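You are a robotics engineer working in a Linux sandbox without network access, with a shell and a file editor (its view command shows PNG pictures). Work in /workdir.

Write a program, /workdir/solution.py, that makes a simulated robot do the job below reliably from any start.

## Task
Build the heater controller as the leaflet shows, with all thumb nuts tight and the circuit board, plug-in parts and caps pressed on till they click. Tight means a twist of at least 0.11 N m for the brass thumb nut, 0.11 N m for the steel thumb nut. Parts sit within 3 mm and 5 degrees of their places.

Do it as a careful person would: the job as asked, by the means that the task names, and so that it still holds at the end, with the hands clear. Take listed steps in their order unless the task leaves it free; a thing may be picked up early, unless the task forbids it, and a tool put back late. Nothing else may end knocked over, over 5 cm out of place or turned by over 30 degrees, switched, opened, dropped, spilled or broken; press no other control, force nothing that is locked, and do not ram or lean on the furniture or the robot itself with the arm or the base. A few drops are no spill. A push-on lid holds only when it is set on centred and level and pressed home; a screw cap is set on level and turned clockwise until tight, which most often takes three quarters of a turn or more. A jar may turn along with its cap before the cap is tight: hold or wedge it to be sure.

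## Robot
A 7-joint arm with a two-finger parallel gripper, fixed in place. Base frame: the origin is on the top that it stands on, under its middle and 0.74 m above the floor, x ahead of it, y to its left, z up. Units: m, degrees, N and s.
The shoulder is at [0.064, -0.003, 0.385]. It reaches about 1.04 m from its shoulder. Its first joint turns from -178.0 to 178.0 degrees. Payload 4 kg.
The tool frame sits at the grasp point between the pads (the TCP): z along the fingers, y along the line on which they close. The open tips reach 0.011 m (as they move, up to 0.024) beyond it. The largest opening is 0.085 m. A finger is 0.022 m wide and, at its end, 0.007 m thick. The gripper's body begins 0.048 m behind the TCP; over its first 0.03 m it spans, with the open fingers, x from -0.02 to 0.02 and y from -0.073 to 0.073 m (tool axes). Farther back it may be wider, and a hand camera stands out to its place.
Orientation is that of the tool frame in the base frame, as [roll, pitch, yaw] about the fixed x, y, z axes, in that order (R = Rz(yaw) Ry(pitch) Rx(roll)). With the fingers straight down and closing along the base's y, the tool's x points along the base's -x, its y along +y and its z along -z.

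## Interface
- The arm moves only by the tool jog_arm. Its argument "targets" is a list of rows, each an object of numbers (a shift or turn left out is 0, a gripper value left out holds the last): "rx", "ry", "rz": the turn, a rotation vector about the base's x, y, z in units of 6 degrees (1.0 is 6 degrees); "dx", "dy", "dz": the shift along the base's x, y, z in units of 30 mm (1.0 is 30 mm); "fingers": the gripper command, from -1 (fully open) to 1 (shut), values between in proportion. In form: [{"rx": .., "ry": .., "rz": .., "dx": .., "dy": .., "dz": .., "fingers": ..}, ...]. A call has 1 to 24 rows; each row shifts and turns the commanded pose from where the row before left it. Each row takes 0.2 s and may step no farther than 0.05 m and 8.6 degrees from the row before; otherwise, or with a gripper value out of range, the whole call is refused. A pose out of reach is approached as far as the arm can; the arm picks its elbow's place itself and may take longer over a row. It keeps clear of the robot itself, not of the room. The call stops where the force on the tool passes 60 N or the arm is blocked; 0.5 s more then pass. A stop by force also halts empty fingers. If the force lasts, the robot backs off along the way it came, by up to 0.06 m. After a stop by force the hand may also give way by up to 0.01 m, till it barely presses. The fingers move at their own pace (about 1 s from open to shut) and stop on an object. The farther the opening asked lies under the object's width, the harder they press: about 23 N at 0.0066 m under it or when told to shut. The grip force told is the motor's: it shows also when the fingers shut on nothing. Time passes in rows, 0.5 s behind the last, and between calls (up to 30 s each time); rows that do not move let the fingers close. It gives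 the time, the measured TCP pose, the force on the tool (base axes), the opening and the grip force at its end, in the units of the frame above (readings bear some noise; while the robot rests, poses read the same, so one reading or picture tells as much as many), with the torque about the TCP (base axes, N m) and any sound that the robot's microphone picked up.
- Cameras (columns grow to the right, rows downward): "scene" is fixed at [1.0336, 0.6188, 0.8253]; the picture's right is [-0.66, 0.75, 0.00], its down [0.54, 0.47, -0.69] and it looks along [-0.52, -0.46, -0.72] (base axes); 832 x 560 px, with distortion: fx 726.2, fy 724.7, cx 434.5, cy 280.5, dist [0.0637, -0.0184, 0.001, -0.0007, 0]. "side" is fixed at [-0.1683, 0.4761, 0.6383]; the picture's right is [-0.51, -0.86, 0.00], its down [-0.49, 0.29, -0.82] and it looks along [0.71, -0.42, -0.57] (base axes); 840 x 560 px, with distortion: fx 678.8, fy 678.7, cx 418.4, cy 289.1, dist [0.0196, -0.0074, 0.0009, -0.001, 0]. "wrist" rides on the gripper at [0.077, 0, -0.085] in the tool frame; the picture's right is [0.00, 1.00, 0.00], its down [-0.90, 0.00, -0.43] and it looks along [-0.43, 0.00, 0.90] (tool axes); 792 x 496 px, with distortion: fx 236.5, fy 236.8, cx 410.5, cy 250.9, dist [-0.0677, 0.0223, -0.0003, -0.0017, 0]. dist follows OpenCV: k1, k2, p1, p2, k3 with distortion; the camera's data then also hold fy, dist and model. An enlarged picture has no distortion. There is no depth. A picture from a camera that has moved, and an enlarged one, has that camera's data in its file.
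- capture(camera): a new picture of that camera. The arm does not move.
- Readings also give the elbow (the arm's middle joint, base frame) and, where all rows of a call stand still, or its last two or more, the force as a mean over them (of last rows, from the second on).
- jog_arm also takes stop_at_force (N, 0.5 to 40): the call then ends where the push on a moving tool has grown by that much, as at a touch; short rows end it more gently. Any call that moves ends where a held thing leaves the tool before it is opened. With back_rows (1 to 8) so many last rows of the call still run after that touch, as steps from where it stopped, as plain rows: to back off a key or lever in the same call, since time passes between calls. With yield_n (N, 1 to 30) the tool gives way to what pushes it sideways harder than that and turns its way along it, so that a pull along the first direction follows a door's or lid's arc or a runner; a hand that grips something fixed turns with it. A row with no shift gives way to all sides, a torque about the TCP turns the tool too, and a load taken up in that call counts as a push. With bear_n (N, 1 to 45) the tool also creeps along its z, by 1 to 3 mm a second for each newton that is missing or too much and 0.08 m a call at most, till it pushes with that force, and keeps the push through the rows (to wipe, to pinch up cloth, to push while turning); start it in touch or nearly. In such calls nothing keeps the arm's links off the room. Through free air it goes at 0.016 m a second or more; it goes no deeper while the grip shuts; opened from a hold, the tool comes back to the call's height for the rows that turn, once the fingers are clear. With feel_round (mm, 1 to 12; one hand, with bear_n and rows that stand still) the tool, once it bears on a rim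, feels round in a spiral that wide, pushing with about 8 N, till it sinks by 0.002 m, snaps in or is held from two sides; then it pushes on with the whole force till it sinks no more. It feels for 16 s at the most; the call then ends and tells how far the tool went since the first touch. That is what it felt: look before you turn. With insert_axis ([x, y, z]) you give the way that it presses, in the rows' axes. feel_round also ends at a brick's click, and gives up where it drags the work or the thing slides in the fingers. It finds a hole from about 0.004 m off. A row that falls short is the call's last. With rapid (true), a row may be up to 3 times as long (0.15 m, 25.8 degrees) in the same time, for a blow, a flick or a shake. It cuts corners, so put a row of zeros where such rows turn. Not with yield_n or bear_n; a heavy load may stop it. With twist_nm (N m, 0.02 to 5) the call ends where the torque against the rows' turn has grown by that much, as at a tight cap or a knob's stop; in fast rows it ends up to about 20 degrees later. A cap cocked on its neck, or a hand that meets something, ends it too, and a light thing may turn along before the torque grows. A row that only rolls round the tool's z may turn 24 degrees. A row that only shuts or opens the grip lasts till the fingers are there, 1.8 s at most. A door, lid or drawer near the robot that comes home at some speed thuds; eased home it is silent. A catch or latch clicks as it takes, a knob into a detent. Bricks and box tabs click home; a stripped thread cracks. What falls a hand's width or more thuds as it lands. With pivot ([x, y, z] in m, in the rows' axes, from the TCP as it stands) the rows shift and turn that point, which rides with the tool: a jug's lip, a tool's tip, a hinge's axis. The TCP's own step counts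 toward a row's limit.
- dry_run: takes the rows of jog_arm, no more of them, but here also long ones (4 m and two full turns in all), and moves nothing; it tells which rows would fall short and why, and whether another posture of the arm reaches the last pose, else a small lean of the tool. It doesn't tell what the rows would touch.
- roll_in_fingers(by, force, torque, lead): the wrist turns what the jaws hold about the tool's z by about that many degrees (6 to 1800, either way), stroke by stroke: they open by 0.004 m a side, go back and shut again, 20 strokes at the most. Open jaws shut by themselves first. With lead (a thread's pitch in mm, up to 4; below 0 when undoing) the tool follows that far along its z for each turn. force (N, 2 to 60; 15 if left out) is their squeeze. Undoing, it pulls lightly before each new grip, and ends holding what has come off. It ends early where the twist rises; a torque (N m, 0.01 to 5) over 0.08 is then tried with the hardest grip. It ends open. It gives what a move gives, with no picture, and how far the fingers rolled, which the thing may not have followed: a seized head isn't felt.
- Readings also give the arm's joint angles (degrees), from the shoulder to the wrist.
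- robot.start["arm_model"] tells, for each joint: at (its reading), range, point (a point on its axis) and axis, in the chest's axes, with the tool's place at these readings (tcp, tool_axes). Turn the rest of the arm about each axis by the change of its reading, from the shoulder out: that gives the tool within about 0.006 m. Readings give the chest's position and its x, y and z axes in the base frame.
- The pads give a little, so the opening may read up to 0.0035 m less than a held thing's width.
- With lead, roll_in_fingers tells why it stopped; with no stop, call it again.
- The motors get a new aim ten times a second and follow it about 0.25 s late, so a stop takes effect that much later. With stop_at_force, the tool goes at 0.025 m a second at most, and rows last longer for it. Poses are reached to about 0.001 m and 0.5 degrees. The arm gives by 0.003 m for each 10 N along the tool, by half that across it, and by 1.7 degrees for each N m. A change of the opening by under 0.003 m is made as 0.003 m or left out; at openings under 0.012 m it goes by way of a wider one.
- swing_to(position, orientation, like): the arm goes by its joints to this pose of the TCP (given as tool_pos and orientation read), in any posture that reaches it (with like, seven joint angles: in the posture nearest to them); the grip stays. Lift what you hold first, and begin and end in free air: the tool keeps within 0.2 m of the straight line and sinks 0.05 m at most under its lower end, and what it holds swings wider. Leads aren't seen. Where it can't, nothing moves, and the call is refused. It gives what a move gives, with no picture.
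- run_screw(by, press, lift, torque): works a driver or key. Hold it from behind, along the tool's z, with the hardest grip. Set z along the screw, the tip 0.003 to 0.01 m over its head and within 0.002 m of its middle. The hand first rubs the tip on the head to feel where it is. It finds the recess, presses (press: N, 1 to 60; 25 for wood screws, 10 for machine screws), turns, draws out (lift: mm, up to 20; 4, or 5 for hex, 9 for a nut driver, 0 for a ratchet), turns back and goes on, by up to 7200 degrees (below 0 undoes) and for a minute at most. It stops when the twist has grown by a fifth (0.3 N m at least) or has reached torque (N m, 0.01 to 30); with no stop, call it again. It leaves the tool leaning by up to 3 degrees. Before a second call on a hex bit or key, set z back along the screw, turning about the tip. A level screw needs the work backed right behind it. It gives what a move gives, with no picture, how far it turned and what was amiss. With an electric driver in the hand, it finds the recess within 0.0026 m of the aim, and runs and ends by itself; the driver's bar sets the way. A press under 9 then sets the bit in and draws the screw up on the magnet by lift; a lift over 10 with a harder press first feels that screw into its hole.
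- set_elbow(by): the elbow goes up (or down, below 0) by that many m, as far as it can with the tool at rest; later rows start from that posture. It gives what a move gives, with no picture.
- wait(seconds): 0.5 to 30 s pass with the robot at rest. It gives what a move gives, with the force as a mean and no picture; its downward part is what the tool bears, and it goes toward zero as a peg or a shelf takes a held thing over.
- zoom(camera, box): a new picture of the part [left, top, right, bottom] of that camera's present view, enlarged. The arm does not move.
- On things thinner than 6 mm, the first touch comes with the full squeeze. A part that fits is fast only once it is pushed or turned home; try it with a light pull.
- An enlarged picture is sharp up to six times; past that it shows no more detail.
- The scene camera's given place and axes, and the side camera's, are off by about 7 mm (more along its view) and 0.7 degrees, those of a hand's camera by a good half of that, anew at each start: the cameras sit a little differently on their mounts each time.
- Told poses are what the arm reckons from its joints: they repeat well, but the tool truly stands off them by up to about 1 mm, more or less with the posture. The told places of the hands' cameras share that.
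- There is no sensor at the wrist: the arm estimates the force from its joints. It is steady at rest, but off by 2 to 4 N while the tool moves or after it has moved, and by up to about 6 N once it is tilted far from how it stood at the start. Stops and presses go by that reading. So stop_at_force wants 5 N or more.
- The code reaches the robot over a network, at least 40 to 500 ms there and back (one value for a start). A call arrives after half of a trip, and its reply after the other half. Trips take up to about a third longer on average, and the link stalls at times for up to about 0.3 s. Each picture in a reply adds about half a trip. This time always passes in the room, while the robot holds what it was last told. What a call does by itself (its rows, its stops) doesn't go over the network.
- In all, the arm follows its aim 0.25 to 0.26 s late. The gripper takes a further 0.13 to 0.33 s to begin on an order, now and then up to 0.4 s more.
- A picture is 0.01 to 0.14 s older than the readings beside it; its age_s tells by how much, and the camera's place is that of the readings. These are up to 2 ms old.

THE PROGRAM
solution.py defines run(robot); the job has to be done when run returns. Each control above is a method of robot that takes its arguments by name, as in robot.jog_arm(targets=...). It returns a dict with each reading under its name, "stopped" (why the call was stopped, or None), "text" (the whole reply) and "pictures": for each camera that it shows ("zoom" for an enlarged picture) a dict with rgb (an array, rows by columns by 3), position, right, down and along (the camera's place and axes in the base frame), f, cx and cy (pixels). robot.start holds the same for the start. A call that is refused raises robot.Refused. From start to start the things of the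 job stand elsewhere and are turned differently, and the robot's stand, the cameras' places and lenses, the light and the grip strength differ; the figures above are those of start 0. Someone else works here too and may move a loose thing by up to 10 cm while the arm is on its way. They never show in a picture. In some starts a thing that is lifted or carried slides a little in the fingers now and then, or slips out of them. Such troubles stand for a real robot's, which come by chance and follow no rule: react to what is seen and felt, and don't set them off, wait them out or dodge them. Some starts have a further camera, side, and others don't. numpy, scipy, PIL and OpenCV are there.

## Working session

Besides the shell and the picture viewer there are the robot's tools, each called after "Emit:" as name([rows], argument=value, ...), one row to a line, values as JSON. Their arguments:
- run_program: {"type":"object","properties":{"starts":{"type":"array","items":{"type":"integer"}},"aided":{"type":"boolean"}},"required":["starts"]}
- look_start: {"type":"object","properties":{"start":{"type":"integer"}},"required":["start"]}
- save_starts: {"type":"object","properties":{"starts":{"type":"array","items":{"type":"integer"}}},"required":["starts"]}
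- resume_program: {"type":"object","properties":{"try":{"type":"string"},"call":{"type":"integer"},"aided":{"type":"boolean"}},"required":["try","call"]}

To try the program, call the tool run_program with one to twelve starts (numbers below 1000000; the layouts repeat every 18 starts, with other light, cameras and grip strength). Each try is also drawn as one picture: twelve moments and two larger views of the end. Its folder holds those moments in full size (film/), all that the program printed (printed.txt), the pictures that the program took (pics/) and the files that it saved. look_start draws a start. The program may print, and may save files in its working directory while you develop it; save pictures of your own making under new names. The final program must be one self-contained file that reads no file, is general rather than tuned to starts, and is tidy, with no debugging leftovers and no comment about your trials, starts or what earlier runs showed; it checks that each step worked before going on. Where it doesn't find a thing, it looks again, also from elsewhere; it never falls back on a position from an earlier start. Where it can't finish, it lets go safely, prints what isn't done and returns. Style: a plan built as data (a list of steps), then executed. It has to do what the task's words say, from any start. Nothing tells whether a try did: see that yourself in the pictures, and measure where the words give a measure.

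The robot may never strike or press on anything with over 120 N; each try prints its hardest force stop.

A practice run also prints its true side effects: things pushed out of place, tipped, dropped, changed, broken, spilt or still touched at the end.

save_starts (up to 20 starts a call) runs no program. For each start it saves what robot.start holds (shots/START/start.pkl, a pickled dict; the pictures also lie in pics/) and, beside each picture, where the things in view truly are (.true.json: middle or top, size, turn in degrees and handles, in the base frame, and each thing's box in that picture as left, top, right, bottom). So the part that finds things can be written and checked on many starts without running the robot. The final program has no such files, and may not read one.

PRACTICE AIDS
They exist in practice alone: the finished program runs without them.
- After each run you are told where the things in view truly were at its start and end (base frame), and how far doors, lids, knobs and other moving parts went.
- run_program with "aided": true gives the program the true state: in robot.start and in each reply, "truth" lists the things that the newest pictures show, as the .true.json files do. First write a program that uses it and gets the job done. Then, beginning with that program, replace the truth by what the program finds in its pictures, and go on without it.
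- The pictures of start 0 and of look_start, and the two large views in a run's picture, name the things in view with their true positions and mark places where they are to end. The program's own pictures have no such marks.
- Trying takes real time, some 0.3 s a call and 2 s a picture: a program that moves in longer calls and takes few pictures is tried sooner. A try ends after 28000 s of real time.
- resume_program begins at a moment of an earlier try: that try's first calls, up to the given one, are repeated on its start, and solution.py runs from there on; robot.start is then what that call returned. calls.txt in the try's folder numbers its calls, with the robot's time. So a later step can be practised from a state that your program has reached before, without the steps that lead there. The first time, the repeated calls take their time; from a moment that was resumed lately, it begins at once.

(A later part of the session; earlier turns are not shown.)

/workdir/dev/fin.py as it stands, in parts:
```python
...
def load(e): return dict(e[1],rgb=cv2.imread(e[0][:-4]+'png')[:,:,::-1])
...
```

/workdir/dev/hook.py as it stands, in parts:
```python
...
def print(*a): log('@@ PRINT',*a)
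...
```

View /tmp/sheet.png

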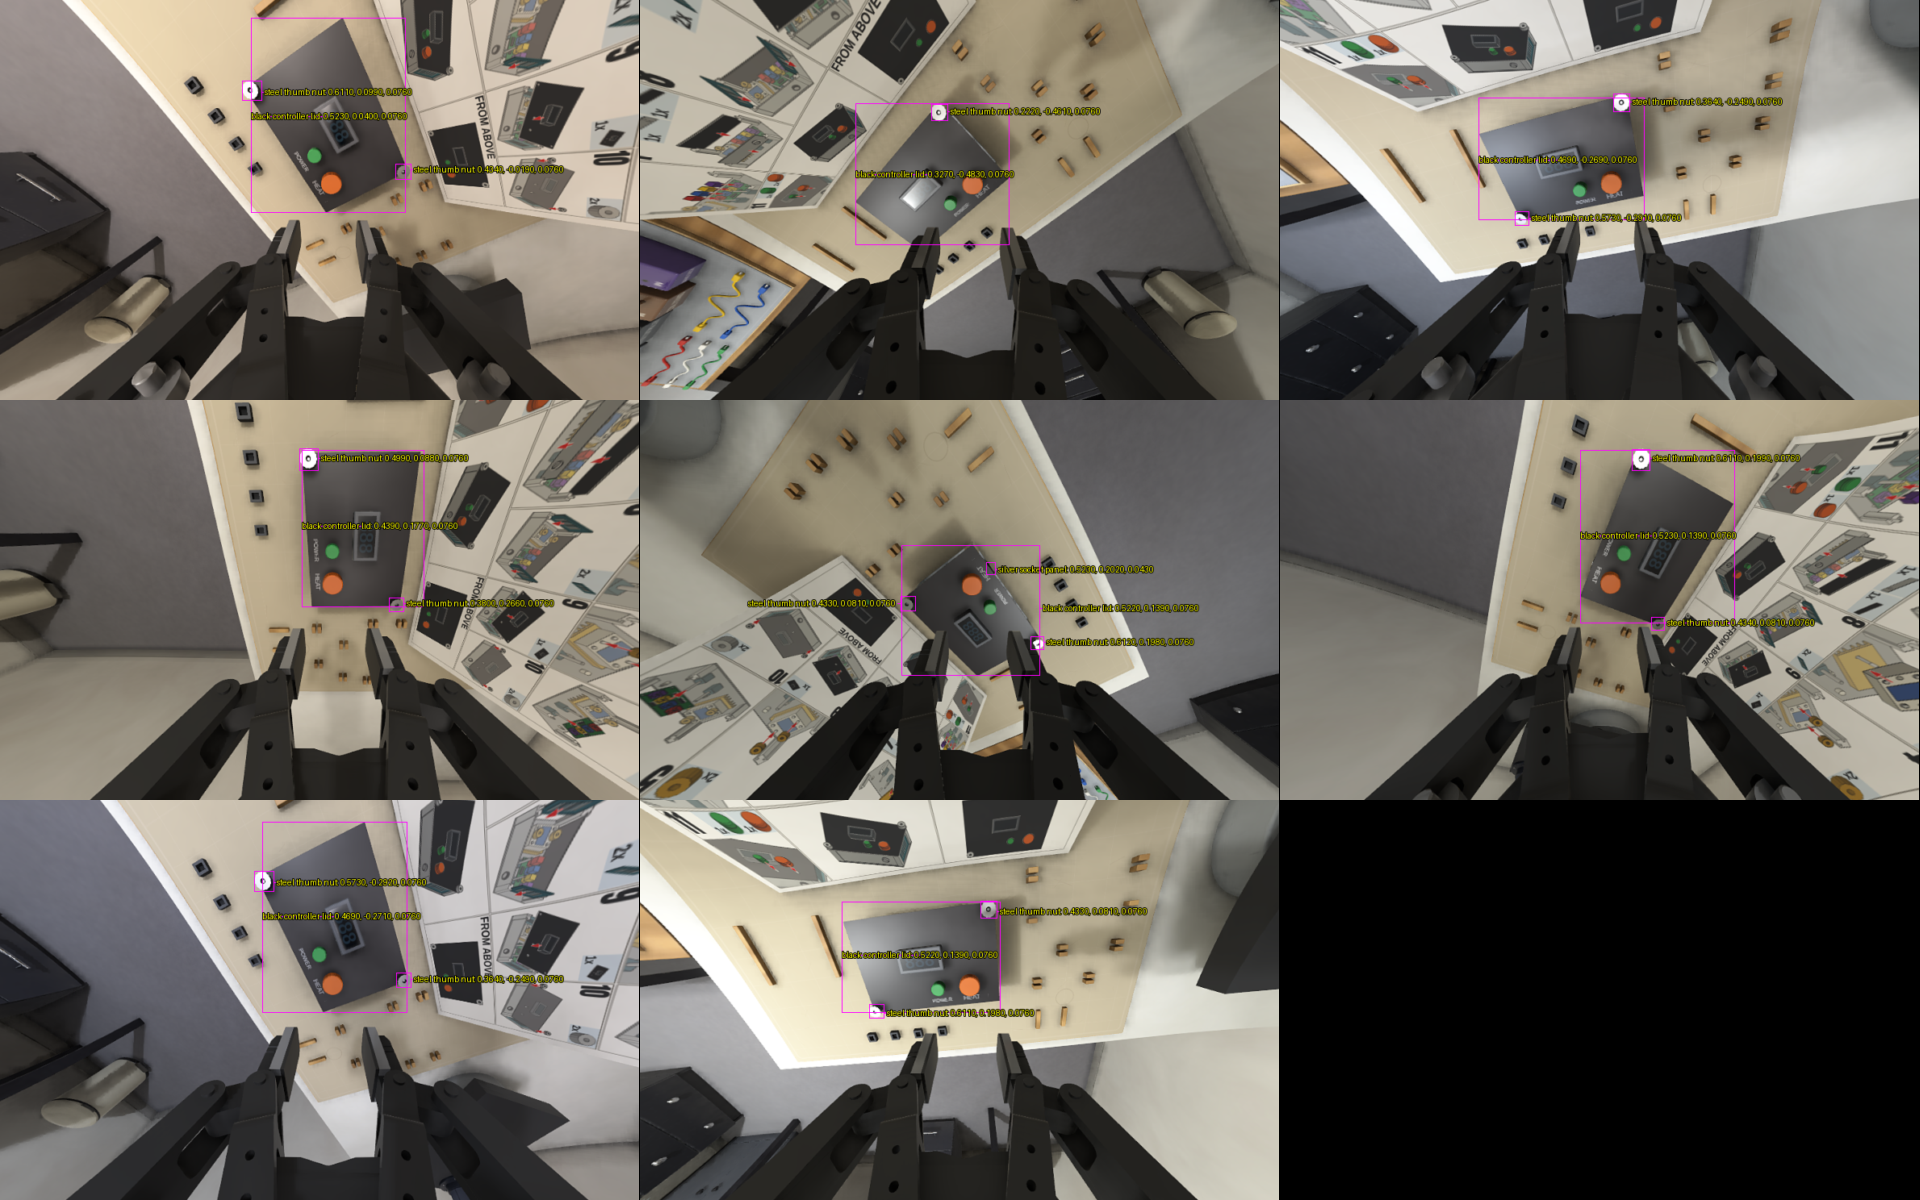

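```bash
cd /workdir; cat > /tmp/meas.py <<'E'
import numpy as np, sys
# order: sink, relay, silver, black, vent, vent, lid, brass, brass, board, red, blue, yellow, purple, steel, steel  (x y z yaw)
NOM=[(50,0,24,180),(50,0,40,180),(0,-62,43,360),(0,62,43,360),None,None,(0,0,76,360),None,None,(-30,-20,31,360),(1.5,-20,42,180),(-19.5,-20,42,180),(-40.5,-20,42,180),(-61.5,-20,42,180),None,None]
def check(name,rows):
    rows=np.array(rows,float).reshape(16,4); P=rows[:,:3]*1000
    yaw=np.radians(rows[6,3]-180); R=np.array([[np.cos(yaw),-np.sin(yaw)],[np.sin(yaw),np.cos(yaw)]])
    mid=(P[14,:2]+P[15,:2])/2; L=(P[:,:2]-mid)@R
    alt={2:[(0,62,43)],3:[(0,-62,43)],4:[(90,0,43),(-90,0,43)],5:[(90,0,43),(-90,0,43)],7:[(50,24,56),(50,-24,56)],8:[(50,24,56),(50,-24,56)],14:[(89,59,76),(-89,-59,76)],15:[(89,59,76),(-89,-59,76)]}
    worst=0;wa=0
    for i in range(16):
        c=alt.get(i) or [NOM[i][:3]]
        worst=max(worst,min(np.linalg.norm(np.r_[L[i],P[i,2]]-np.array(k)) for k in c))
        if i in (7,8,14,15): continue
        per=NOM[i][3] if NOM[i] else 180; off=0 if NOM[i] else 90
        wa=max(wa,abs((rows[i,3]-rows[6,3]-off+per/2)%per-per/2))
    print(name,'worst %.1f mm, %.0f deg'%(worst,wa))
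for line in sys.stdin:
    k,*v=line.split(); check(k,[float(x) for x in v])
E
python3 /tmp/meas.py <<'E'
116 .573 .04 .024 -180 .573 .039 .04 0 .522 .102 .043 -180 .522 -.022 .043 180 .433 .04 .043 90 .613 .04 .043 -90 .523 .04 .076 -180 .573 .016 .056 0 .573 .064 .056 0 .493 .02 .031 180 .524 .02 .042 180 .503 .02 .042 0 .482 .02 .042 0 .461 .02 .042 0 .611 .099 .076 0 .434 -.019 .076 0
117 .362 -.519 .024 -45 .362 -.519 .04 -45 .372 -.438 .043 135 .283 -.526 .043 135 .264 -.418 .043 45 .39 -.546 .043 -135 .327 -.483 .076 135 .379 -.501 .056 0 .345 -.535 .056 0 .292 -.475 .031 135 .314 -.498 .042 135 .299 -.483 .042 134 .284 -.468 .042 134 .269 -.453 .042 134 .431 -.504 .076 0 .222 -.461 .076 0
118 .504 -.304 .024 -45 .503 -.305 .04 -45 .513 -.226 .043 135 .425 -.314 .043 135 .405 -.206 .043 -135 .532 -.334 .043 45 .469 -.269 .076 135 .487 -.322 .056 0 .521 -.288 .056 0 .433 -.263 .031 135 .456 -.285 .042 -44 .441 -.27 .042 -45 .426 -.255 .042 -44 .411 -.241 .042 -44 .573 -.291 .076 0 .364 -.249 .076 0
119 .439 .127 .024 -90 .44 .127 .04 90 .503 .177 .043 90 .377 .177 .043 90 .44 .267 .043 -180 .44 .088 .043 0 .439 .177 .076 90 .416 .127 .056 0 .464 .127 .056 0 .42 .207 .031 90 .42 .176 .042 90 .42 .197 .042 90 .42 .218 .042 90 .42 .239 .042 90 .38 .266 .076 0 .499 .088 .076 0
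120 .573 .139 .024 0 .573 .139 .04 180 .523 .202 .043 180 .522 .078 .043 180 .432 .14 .043 -90 .612 .14 .043 -90 .522 .139 .076 180 .572 .163 .056 0 .572 .115 .056 0 .492 .12 .031 180 .524 .12 .042 0 .503 .12 .042 180 .482 .12 .042 0 .461 .12 .042 180 .433 .081 .076 0 .612 .198 .076 0
121 .572 .14 .024 0 .572 .14 .04 -180 .522 .202 .043 -180 .522 .078 .043 180 .433 .14 .043 -90 .613 .14 .043 -90 .523 .139 .076 -180 .572 .116 .056 0 .572 .164 .056 0 .492 .12 .031 -180 .524 .12 .042 -180 .503 .12 .042 -180 .482 .12 .042 180 .461 .12 .042 180 .434 .081 .076 0 .611 .199 .076 0
122 .504 -.306 .024 135 .504 -.306 .04 135 .513 -.226 .043 135 .424 -.314 .043 135 .532 -.335 .043 -135 .405 -.206 .043 -135 .469 -.271 .076 135 .521 -.289 .056 0 .487 -.323 .056 0 .433 -.263 .031 135 .455 -.286 .042 135 .44 -.271 .042 -45 .426 -.256 .042 -44 .411 -.241 .042 135 .364 -.249 .076 0 .573 -.292 .076 0
123 .572 .14 .024 0 .572 .139 .04 0 .522 .202 .043 -180 .521 .078 .043 -180 .612 .139 .043 -90 .432 .139 .043 -90 .522 .139 .076 180 .572 .164 .056 0 .572 .116 .056 0 .492 .12 .031 180 .523 .12 .042 0 .502 .12 .042 0 .481 .12 .042 0 .46 .12 .042 179 .433 .081 .076 0 .611 .198 .076 0
E
ls runs/028_start118/pics | wc -l; ls runs/028_start118/pics | sed -n '1,6p'; cat dev/sheet.py; cat dev/fin.py | head -40
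```

```text
116 worst 1.1 mm, 0 deg
117 worst 1.8 mm, 1 deg
118 worst 1.4 mm, 1 deg
119 worst 1.5 mm, 0 deg
120 worst 0.7 mm, 0 deg
121 worst 1.1 mm, 0 deg
122 worst 0.9 mm, 1 deg
123 worst 1.1 mm, 1 deg
1226
000_scene.json
000_scene.png
000_side.json
000_side.png
000_wrist.json
000_wrist.png
import sys
from PIL import Image, ImageDraw
d=sys.argv[1]; ids=sys.argv[3:]; cols=int(sys.argv[2]); W=1500//cols; H=W*5//8
rows=(len(ids)+cols-1)//cols
S=Image.new('RGB',(W*cols,H*rows))
import glob
for i,n in enumerate(ids):
    f=glob.glob(f'{d}/pics/{int(n):03d}_*.png')[0]
    im=Image.open(f).convert('RGB').resize((W,H),Image.LANCZOS)
    ImageDraw.Draw(im).text((4,4),n,fill=(255,255,0))
    S.paste(im,((i%cols)*W,(i//cols)*H))
S.save('/tmp/sheet.png')
exec(open('/workdir/dev/lib.py').read())
def pics(run):
    out={}
    for f in glob.glob(f'/workdir/runs/{run}/pics/*.json'):
        n=int(os.path.basename(f).split('_')[0])
        if n: out[n]=(f,json.load(open(f)))
    return dict(sorted(out.items()))
def load(e): return dict(e[1],rgb=cv2.imread(e[0][:-4]+'png')[:,:,::-1])
def wrists(run):
    fixed=[json.load(open(f))['position'] for f in glob.glob(f'/workdir/runs/{run}/pics/000_s*.json')]
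    return {n:e for n,e in pics(run).items() if e[1]['position'] not in fixed}
def cal(run):
    f=f'/tmp/cal_{run}.pkl'; W=list(wrists(run).values())
    views=[View(load(e)).on_hand(MOUNT,0.06) for e in W[:5]]; pads=[View(load(W[5])).on_hand(MOUNT,0.06)]
    if not os.path.exists(f):
        ch=Body(chassis_shape(),true_chassis(int(run.split('start')[1])%18))
        m=calibrate(views,pads,ch,[sight_chassis([v],ch,0.021)[1] for v in views]); pickle.dump((ch.pose,m),open(f,'wb'))
    ch,m=pickle.load(open(f,'rb'))
    for v in views: v.camera=v.tool@m
    return ch,m,views
def scan(views,pose,zs,ds,cap=25):
    out=np.zeros((len(zs),len(ds))); a=np.arange(48)*np.pi/24; o=np.column_stack([np.cos(a),np.sin(a),0*a])
    for v in views:
        gx,gy=(cv2.Sobel(v.image,cv2.CV_32F,*k,scale=1/8) for k in((1,0),(0,1)))
        for i,z in enumerate(zs):
            P=apply(pose,(o[None]*ds[:,None,None]/2+(0,0,z)).reshape(-1,3)*MM); p=v.project(P).reshape(len(ds),-1,2); t=unit(np.roll(p,-1,1)-np.roll(p,1,1)); n=t[...,::-1]*(-1,1)
            g=v.sample(gx,p)*n[...,:1]+v.sample(gy,p)*n[...,1:]
            out[i]+=np.mean(np.sqrt(np.minimum(np.linalg.norm(g,axis=2),cap)),1)/len(views)
    return out
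def peaks(out,zs,ds,k=8):
    from scipy.ndimage import maximum_filter
    m=(out==maximum_filter(out,5)); L=sorted(zip(out[m],*np.nonzero(m)),reverse=True)[:k]
    return ' | '.join(f'z{zs[i]:.1f} d{ds[j]:.1f} {s:.1f}' for s,i,j in L)
```

View /workdir/runs/028_start118/film.png

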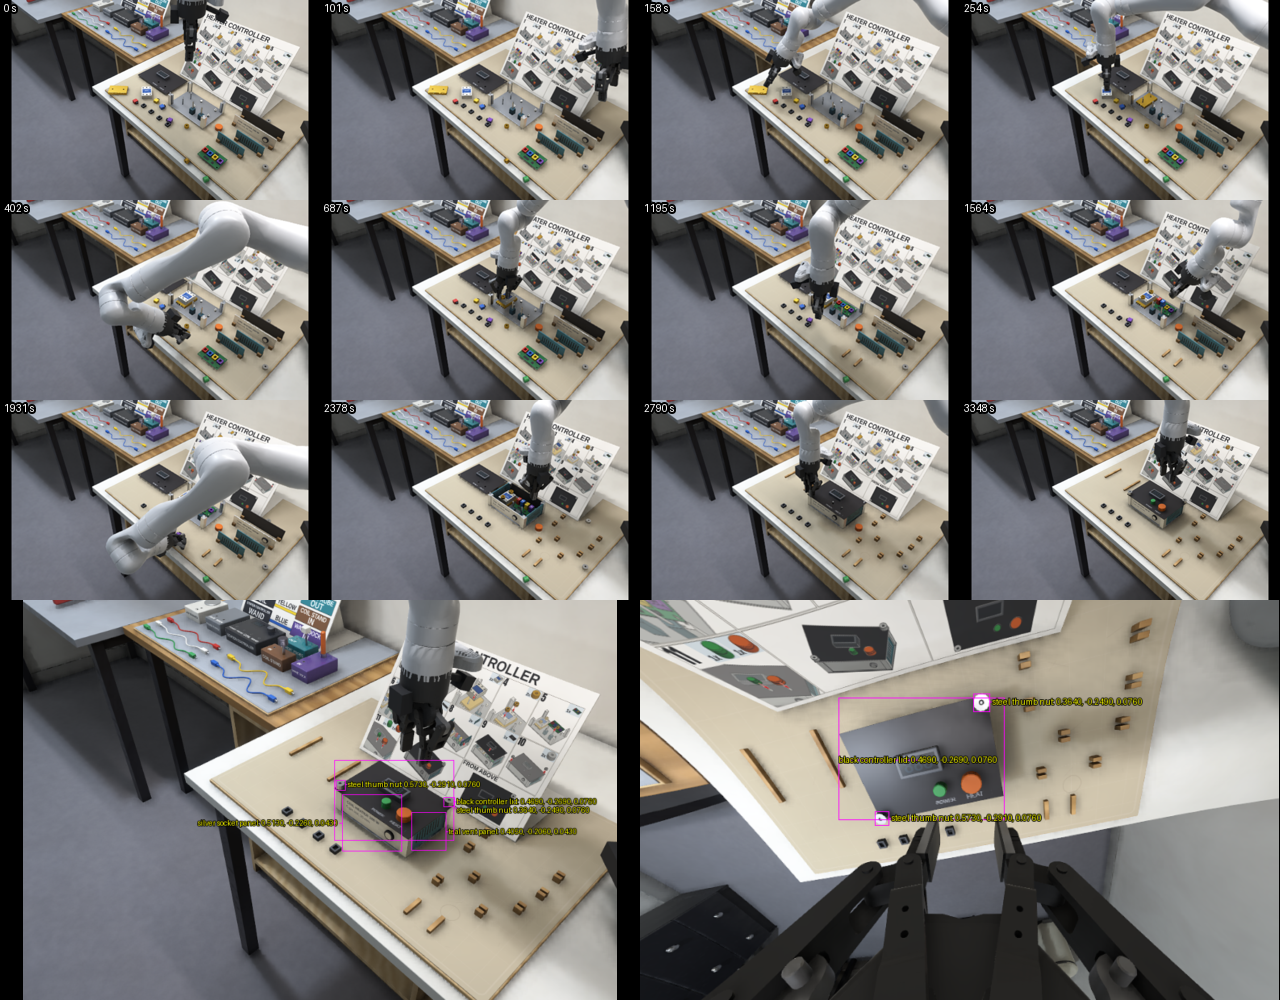

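```bash
cd /workdir; awk '$2>1250 && $2<1800' runs/028_start118/calls.txt | awk '{printf "%s:%s ", $1, substr($4,1,1)} END{print ""}'; ls runs/028_start118/pics | grep png | sed -n '230,330p' | tr '\n' ' '
```

```text
440:j 441:j 442:j 443:z 444:s 445:z 446:j 447:j 448:j 449:j 450:j 451:j 452:s 453:s 454:s 455:z 456:s 457:z 458:j 459:s 460:z 461:j 462:j 463:j 464:j 465:z 466:s 467:s 468:j 469:z 470:z 471:z 472:z 473:j 474:z 475:z 476:z 477:z 478:j 479:z 480:z 481:z 482:z 483:j 484:z 485:z 486:z 487:z 488:j 489:z 490:z 491:z 492:z 493:j 494:j 495:j 496:j 497:z 498:j 499:s 500:z 501:z 502:z 503:j 504:j 505:s 506:s 507:j 508:z 509:j 510:s 511:s 512:z 513:j 514:s 515:z 516:j 517:j 518:j 519:j 520:z 521:s 522:z 523:j 524:j 525:j 526:j 527:j 528:s 529:s 530:s 531:z 532:s 533:z 534:j 535:s 536:z 537:j 538:j 539:j 540:j 541:z 542:s 543:s 544:j 545:z 546:z 547:z 548:z 549:j 550:z 551:z 552:z 553:z 554:j 555:z 556:z 557:z 558:z 559:j 560:z 561:z 562:z 563:z 564:j 565:z 566:z 567:z 568:z 569:j 570:j 571:z 572:j 573:j 574:j 575:j 576:j 577:j 578:s 579:s 580:s 581:z 582:s 583:z 584:j 585:s 586:z 587:s 588:z 589:s 590:z 591:s 592:z 593:j 594:s 595:j 596:z 597:j 598:s 599:z 600:j 601:j 602:s 603:s 604:s 605:j 606:z 607:j 608:j 609:j 610:j 611:z 612:s 613:s 614:s 615:z 616:j 617:j 618:j 619:j 620:j 621:s 622:z 623:s 624:z 625:j 626:s 627:s 628:s 629:z 630:j 631:j 632:j 633:j 634:z 635:s 636:z 637:j 638:j 639:j 640:j 641:j 642:j 643:s 644:z 645:s 646:z 647:j 648:s 649:z 650:j 651:j 652:j 653:j 654:z 655:s 656:s 657:j 658:z 659:z 660:z 661:z 662:j 663:z 664:z 665:z 666:z 667:j 668:z 669:z 670:z 671:z 672:j 673:z 674:z 675:z 676:z 677:j 678:z 679:z 680:z 681:z 682:j 683:j 684:j 685:j 686:z 687:s 688:z 689:z 690:z 691:j 692:j 693:s 694:j 695:z 696:j 697:s 698:j 699:z 700:j 701:j 702:s 703:z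 704:j 705:j 706:j 707:j 708:j 709:j 710:j 711:z 712:s 713:z 714:z 715:z 716:j 717:j 718:s 719:j 720:z 721:j 722:s 723:j 724:z 725:j 726:j 727:s 728:j 729:z 
140_zoom.png 1410_zoom.png 1412_zoom.png 1413_zoom.png 1414_zoom.png 1415_zoom.png 1420_zoom.png 1422_zoom.png 1423_zoom.png 1424_zoom.png 1431_zoom.png 1436_zoom.png 1440_zoom.png 1445_zoom.png 1448_zoom.png 1449_zoom.png 1450_zoom.png 1451_zoom.png 1453_zoom.png 1454_zoom.png 1455_zoom.png 1456_zoom.png 1458_zoom.png 1459_zoom.png 1460_zoom.png 1461_zoom.png 1463_zoom.png 1464_zoom.png 1465_zoom.png 1466_zoom.png 1471_zoom.png 1473_zoom.png 1474_zoom.png 1475_zoom.png 148_zoom.png 150_zoom.png 154_zoom.png 159_zoom.png 164_zoom.png 165_zoom.png 166_zoom.png 167_zoom.png 169_zoom.png 170_zoom.png 171_zoom.png 172_zoom.png 174_zoom.png 175_zoom.png 176_zoom.png 177_zoom.png 183_zoom.png 185_zoom.png 186_zoom.png 187_zoom.png 191_zoom.png 194_zoom.png 200_zoom.png 207_zoom.png 210_zoom.png 218_zoom.png 221_zoom.png 224_zoom.png 229_zoom.png 233_zoom.png 234_zoom.png 235_zoom.png 236_zoom.png 238_zoom.png 239_zoom.png 240_zoom.png 241_zoom.png 243_zoom.png 244_zoom.png 245_zoom.png 246_zoom.png 248_zoom.png 262_zoom.png 264_zoom.png 265_zoom.png 266_zoom.png 271_zoom.png 276_zoom.png 280_zoom.png 285_zoom.png 289_zoom.png 290_zoom.png 291_zoom.png 292_zoom.png 294_zoom.png 295_zoom.png 296_zoom.png 297_zoom.png 299_zoom.png 300_zoom.png 301_zoom.png 302_zoom.png 304_zoom.png 317_zoom.png 320_zoom.png 321_zoom.png 322_zoom.png 
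```

```bash
cd /workdir; cat > /tmp/pmap.py <<'E'
import sys,glob,os,json
run=sys.argv[1]; a,b=int(sys.argv[2]),int(sys.argv[3])
calls=[l.split() for l in open(f'runs/{run}/calls.txt')]
z=[int(c[0]) for c in calls if c[3] in('zoom','capture')]
P=sorted(int(os.path.basename(f).split('_')[0]) for f in glob.glob(f'runs/{run}/pics/*.json') if not os.path.basename(f).startswith('000'))
fixed=[json.load(open(f))['position'] for f in glob.glob(f'runs/{run}/pics/000_s*.json')]
out=[]
for c,p in zip(z,P):
    j=json.load(open(glob.glob(f'runs/{run}/pics/{p:03d}_*.json')[0]))
    if a<=c<=b and j['position'] not in fixed: out.append((c,p))
print(len(z),len(P)); print(' '.join(f'{c}:{p}' for c,p in out))
E
python3 /tmp/pmap.py 028_start118 528 800
```

```text
610 610
531:578 533:580 536:583 541:588 545:592 548:595 550:597 553:600 555:602 558:605 560:607 563:610 565:612 568:615 571:618 581:629 583:631 586:634 588:636 590:638 592:640 596:644 599:647 606:654 611:660 615:664 622:671 624:673 629:678 634:683 636:685 644:694 646:696 649:699 654:704 658:708 661:711 663:713 666:716 668:718 671:721 673:723 676:726 678:728 681:731 686:736 688:738 695:745 699:749 703:754 711:762 713:764 720:771 724:775 729:780 734:785 737:788 740:791 742:793 745:796 747:798 750:801 755:806 758:810 765:817 767:819 770:822 775:827 777:829 785:837 787:839 792:844 797:850 799:852
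```

```bash
cd /workdir; python3 dev/sheet.py runs/028_start118 6 629 631 634 640 644 647 654 660 664 671 673 678 683 685 694 696 699 704 708 711 713 718 723 728 731 736 738 745 749 754 762 764 771 775 780 785 791 796 801 806 810 817
```

```text
(no output)
```

View /tmp/sheet.png

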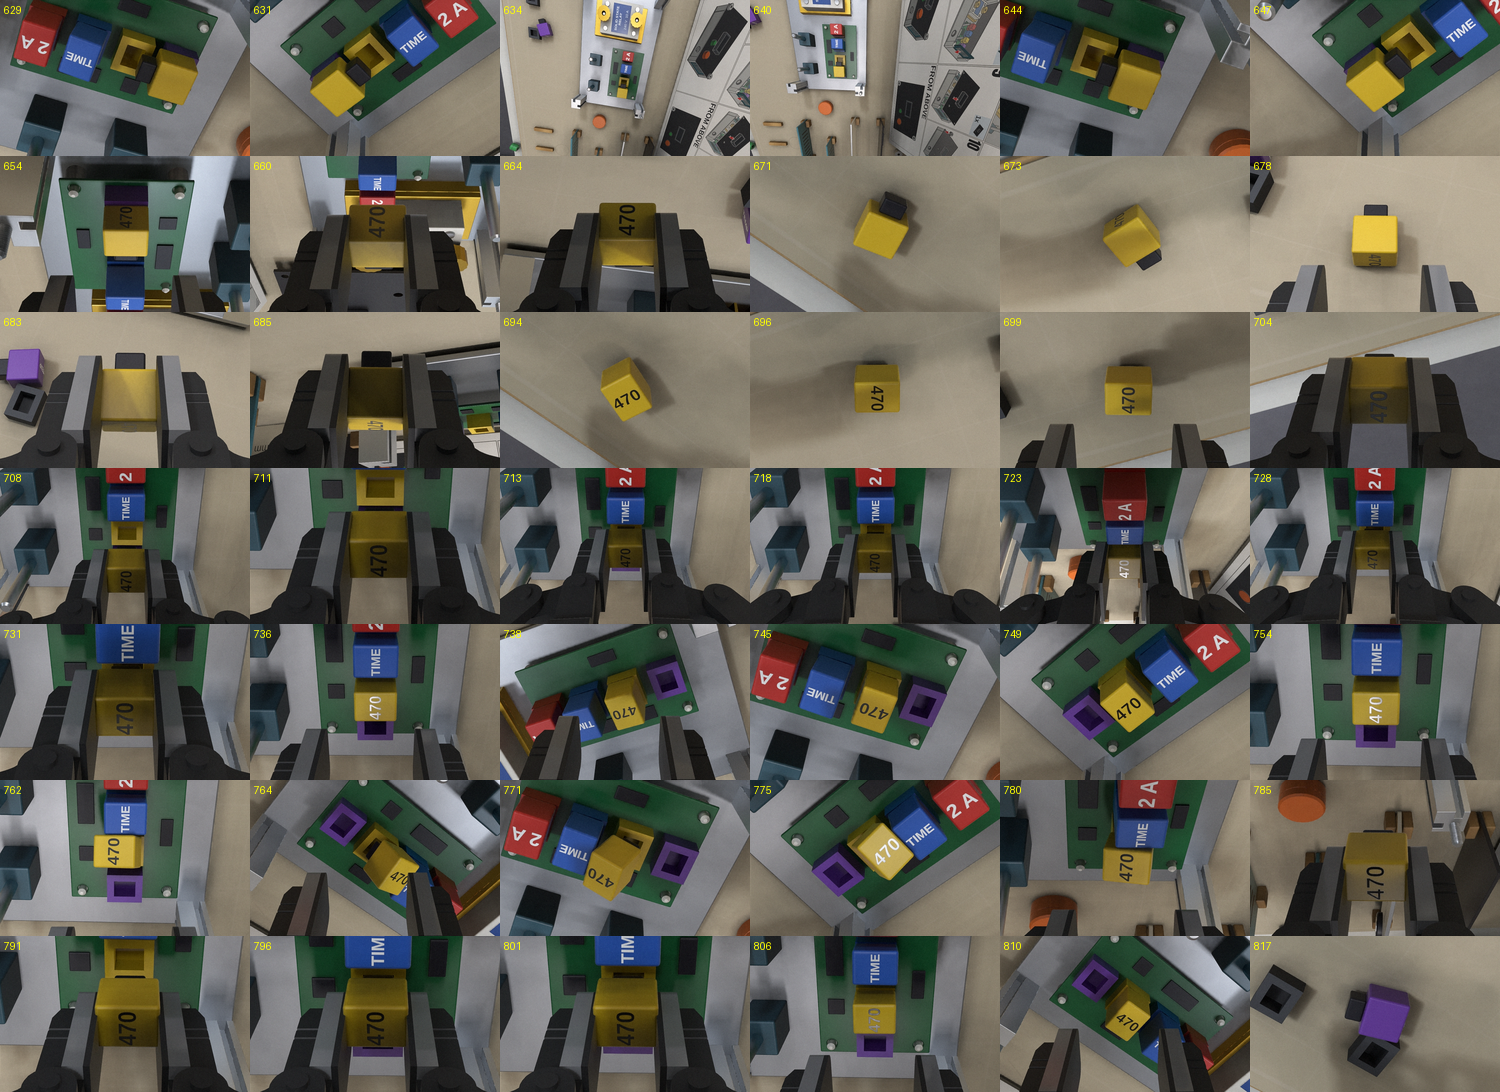

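```bash
cd /workdir; python3 dev/sheet.py runs/028_start118 4 583 588 592 595 597 600 602 605 607 610 612 615 618 704 708 711 713 718 723 728 731; awk '$1>=540 && $1<=582' runs/028_start118/calls.txt | tr '\n' ';'
```

```text
540 1446.2 s jog_arm;541 1446.4 s zoom;542 1449.2 s swing_to;543 1451.9 s swing_to;544 1452.9 s jog_arm;545 1453.0 s zoom;546 1453.2 s zoom;547 1453.4 s zoom;548 1453.9 s zoom;549 1455.6 s jog_arm;550 1455.7 s zoom;551 1455.9 s zoom;552 1456.1 s zoom;553 1456.4 s zoom;554 1457.7 s jog_arm;555 1457.8 s zoom;556 1458.0 s zoom;557 1458.2 s zoom;558 1458.5 s zoom;559 1459.7 s jog_arm;560 1459.8 s zoom;561 1460.0 s zoom;562 1460.2 s zoom;563 1460.6 s zoom;564 1462.2 s jog_arm;565 1462.3 s zoom;566 1462.5 s zoom;567 1462.7 s zoom;568 1463.2 s zoom;569 1465.2 s jog_arm;570 1467.5 s jog_arm;571 1467.6 s zoom;572 1470.4 s jog_arm;573 1472.1 s jog_arm;574 1473.5 s jog_arm;575 1474.9 s jog_arm;576 1476.0 s jog_arm;577 1478.0 s jog_arm;578 1479.9 s swing_to;579 1481.9 s swing_to;580 1483.8 s swing_to;581 1483.9 s zoom;582 1490.6 s swing_to;
```

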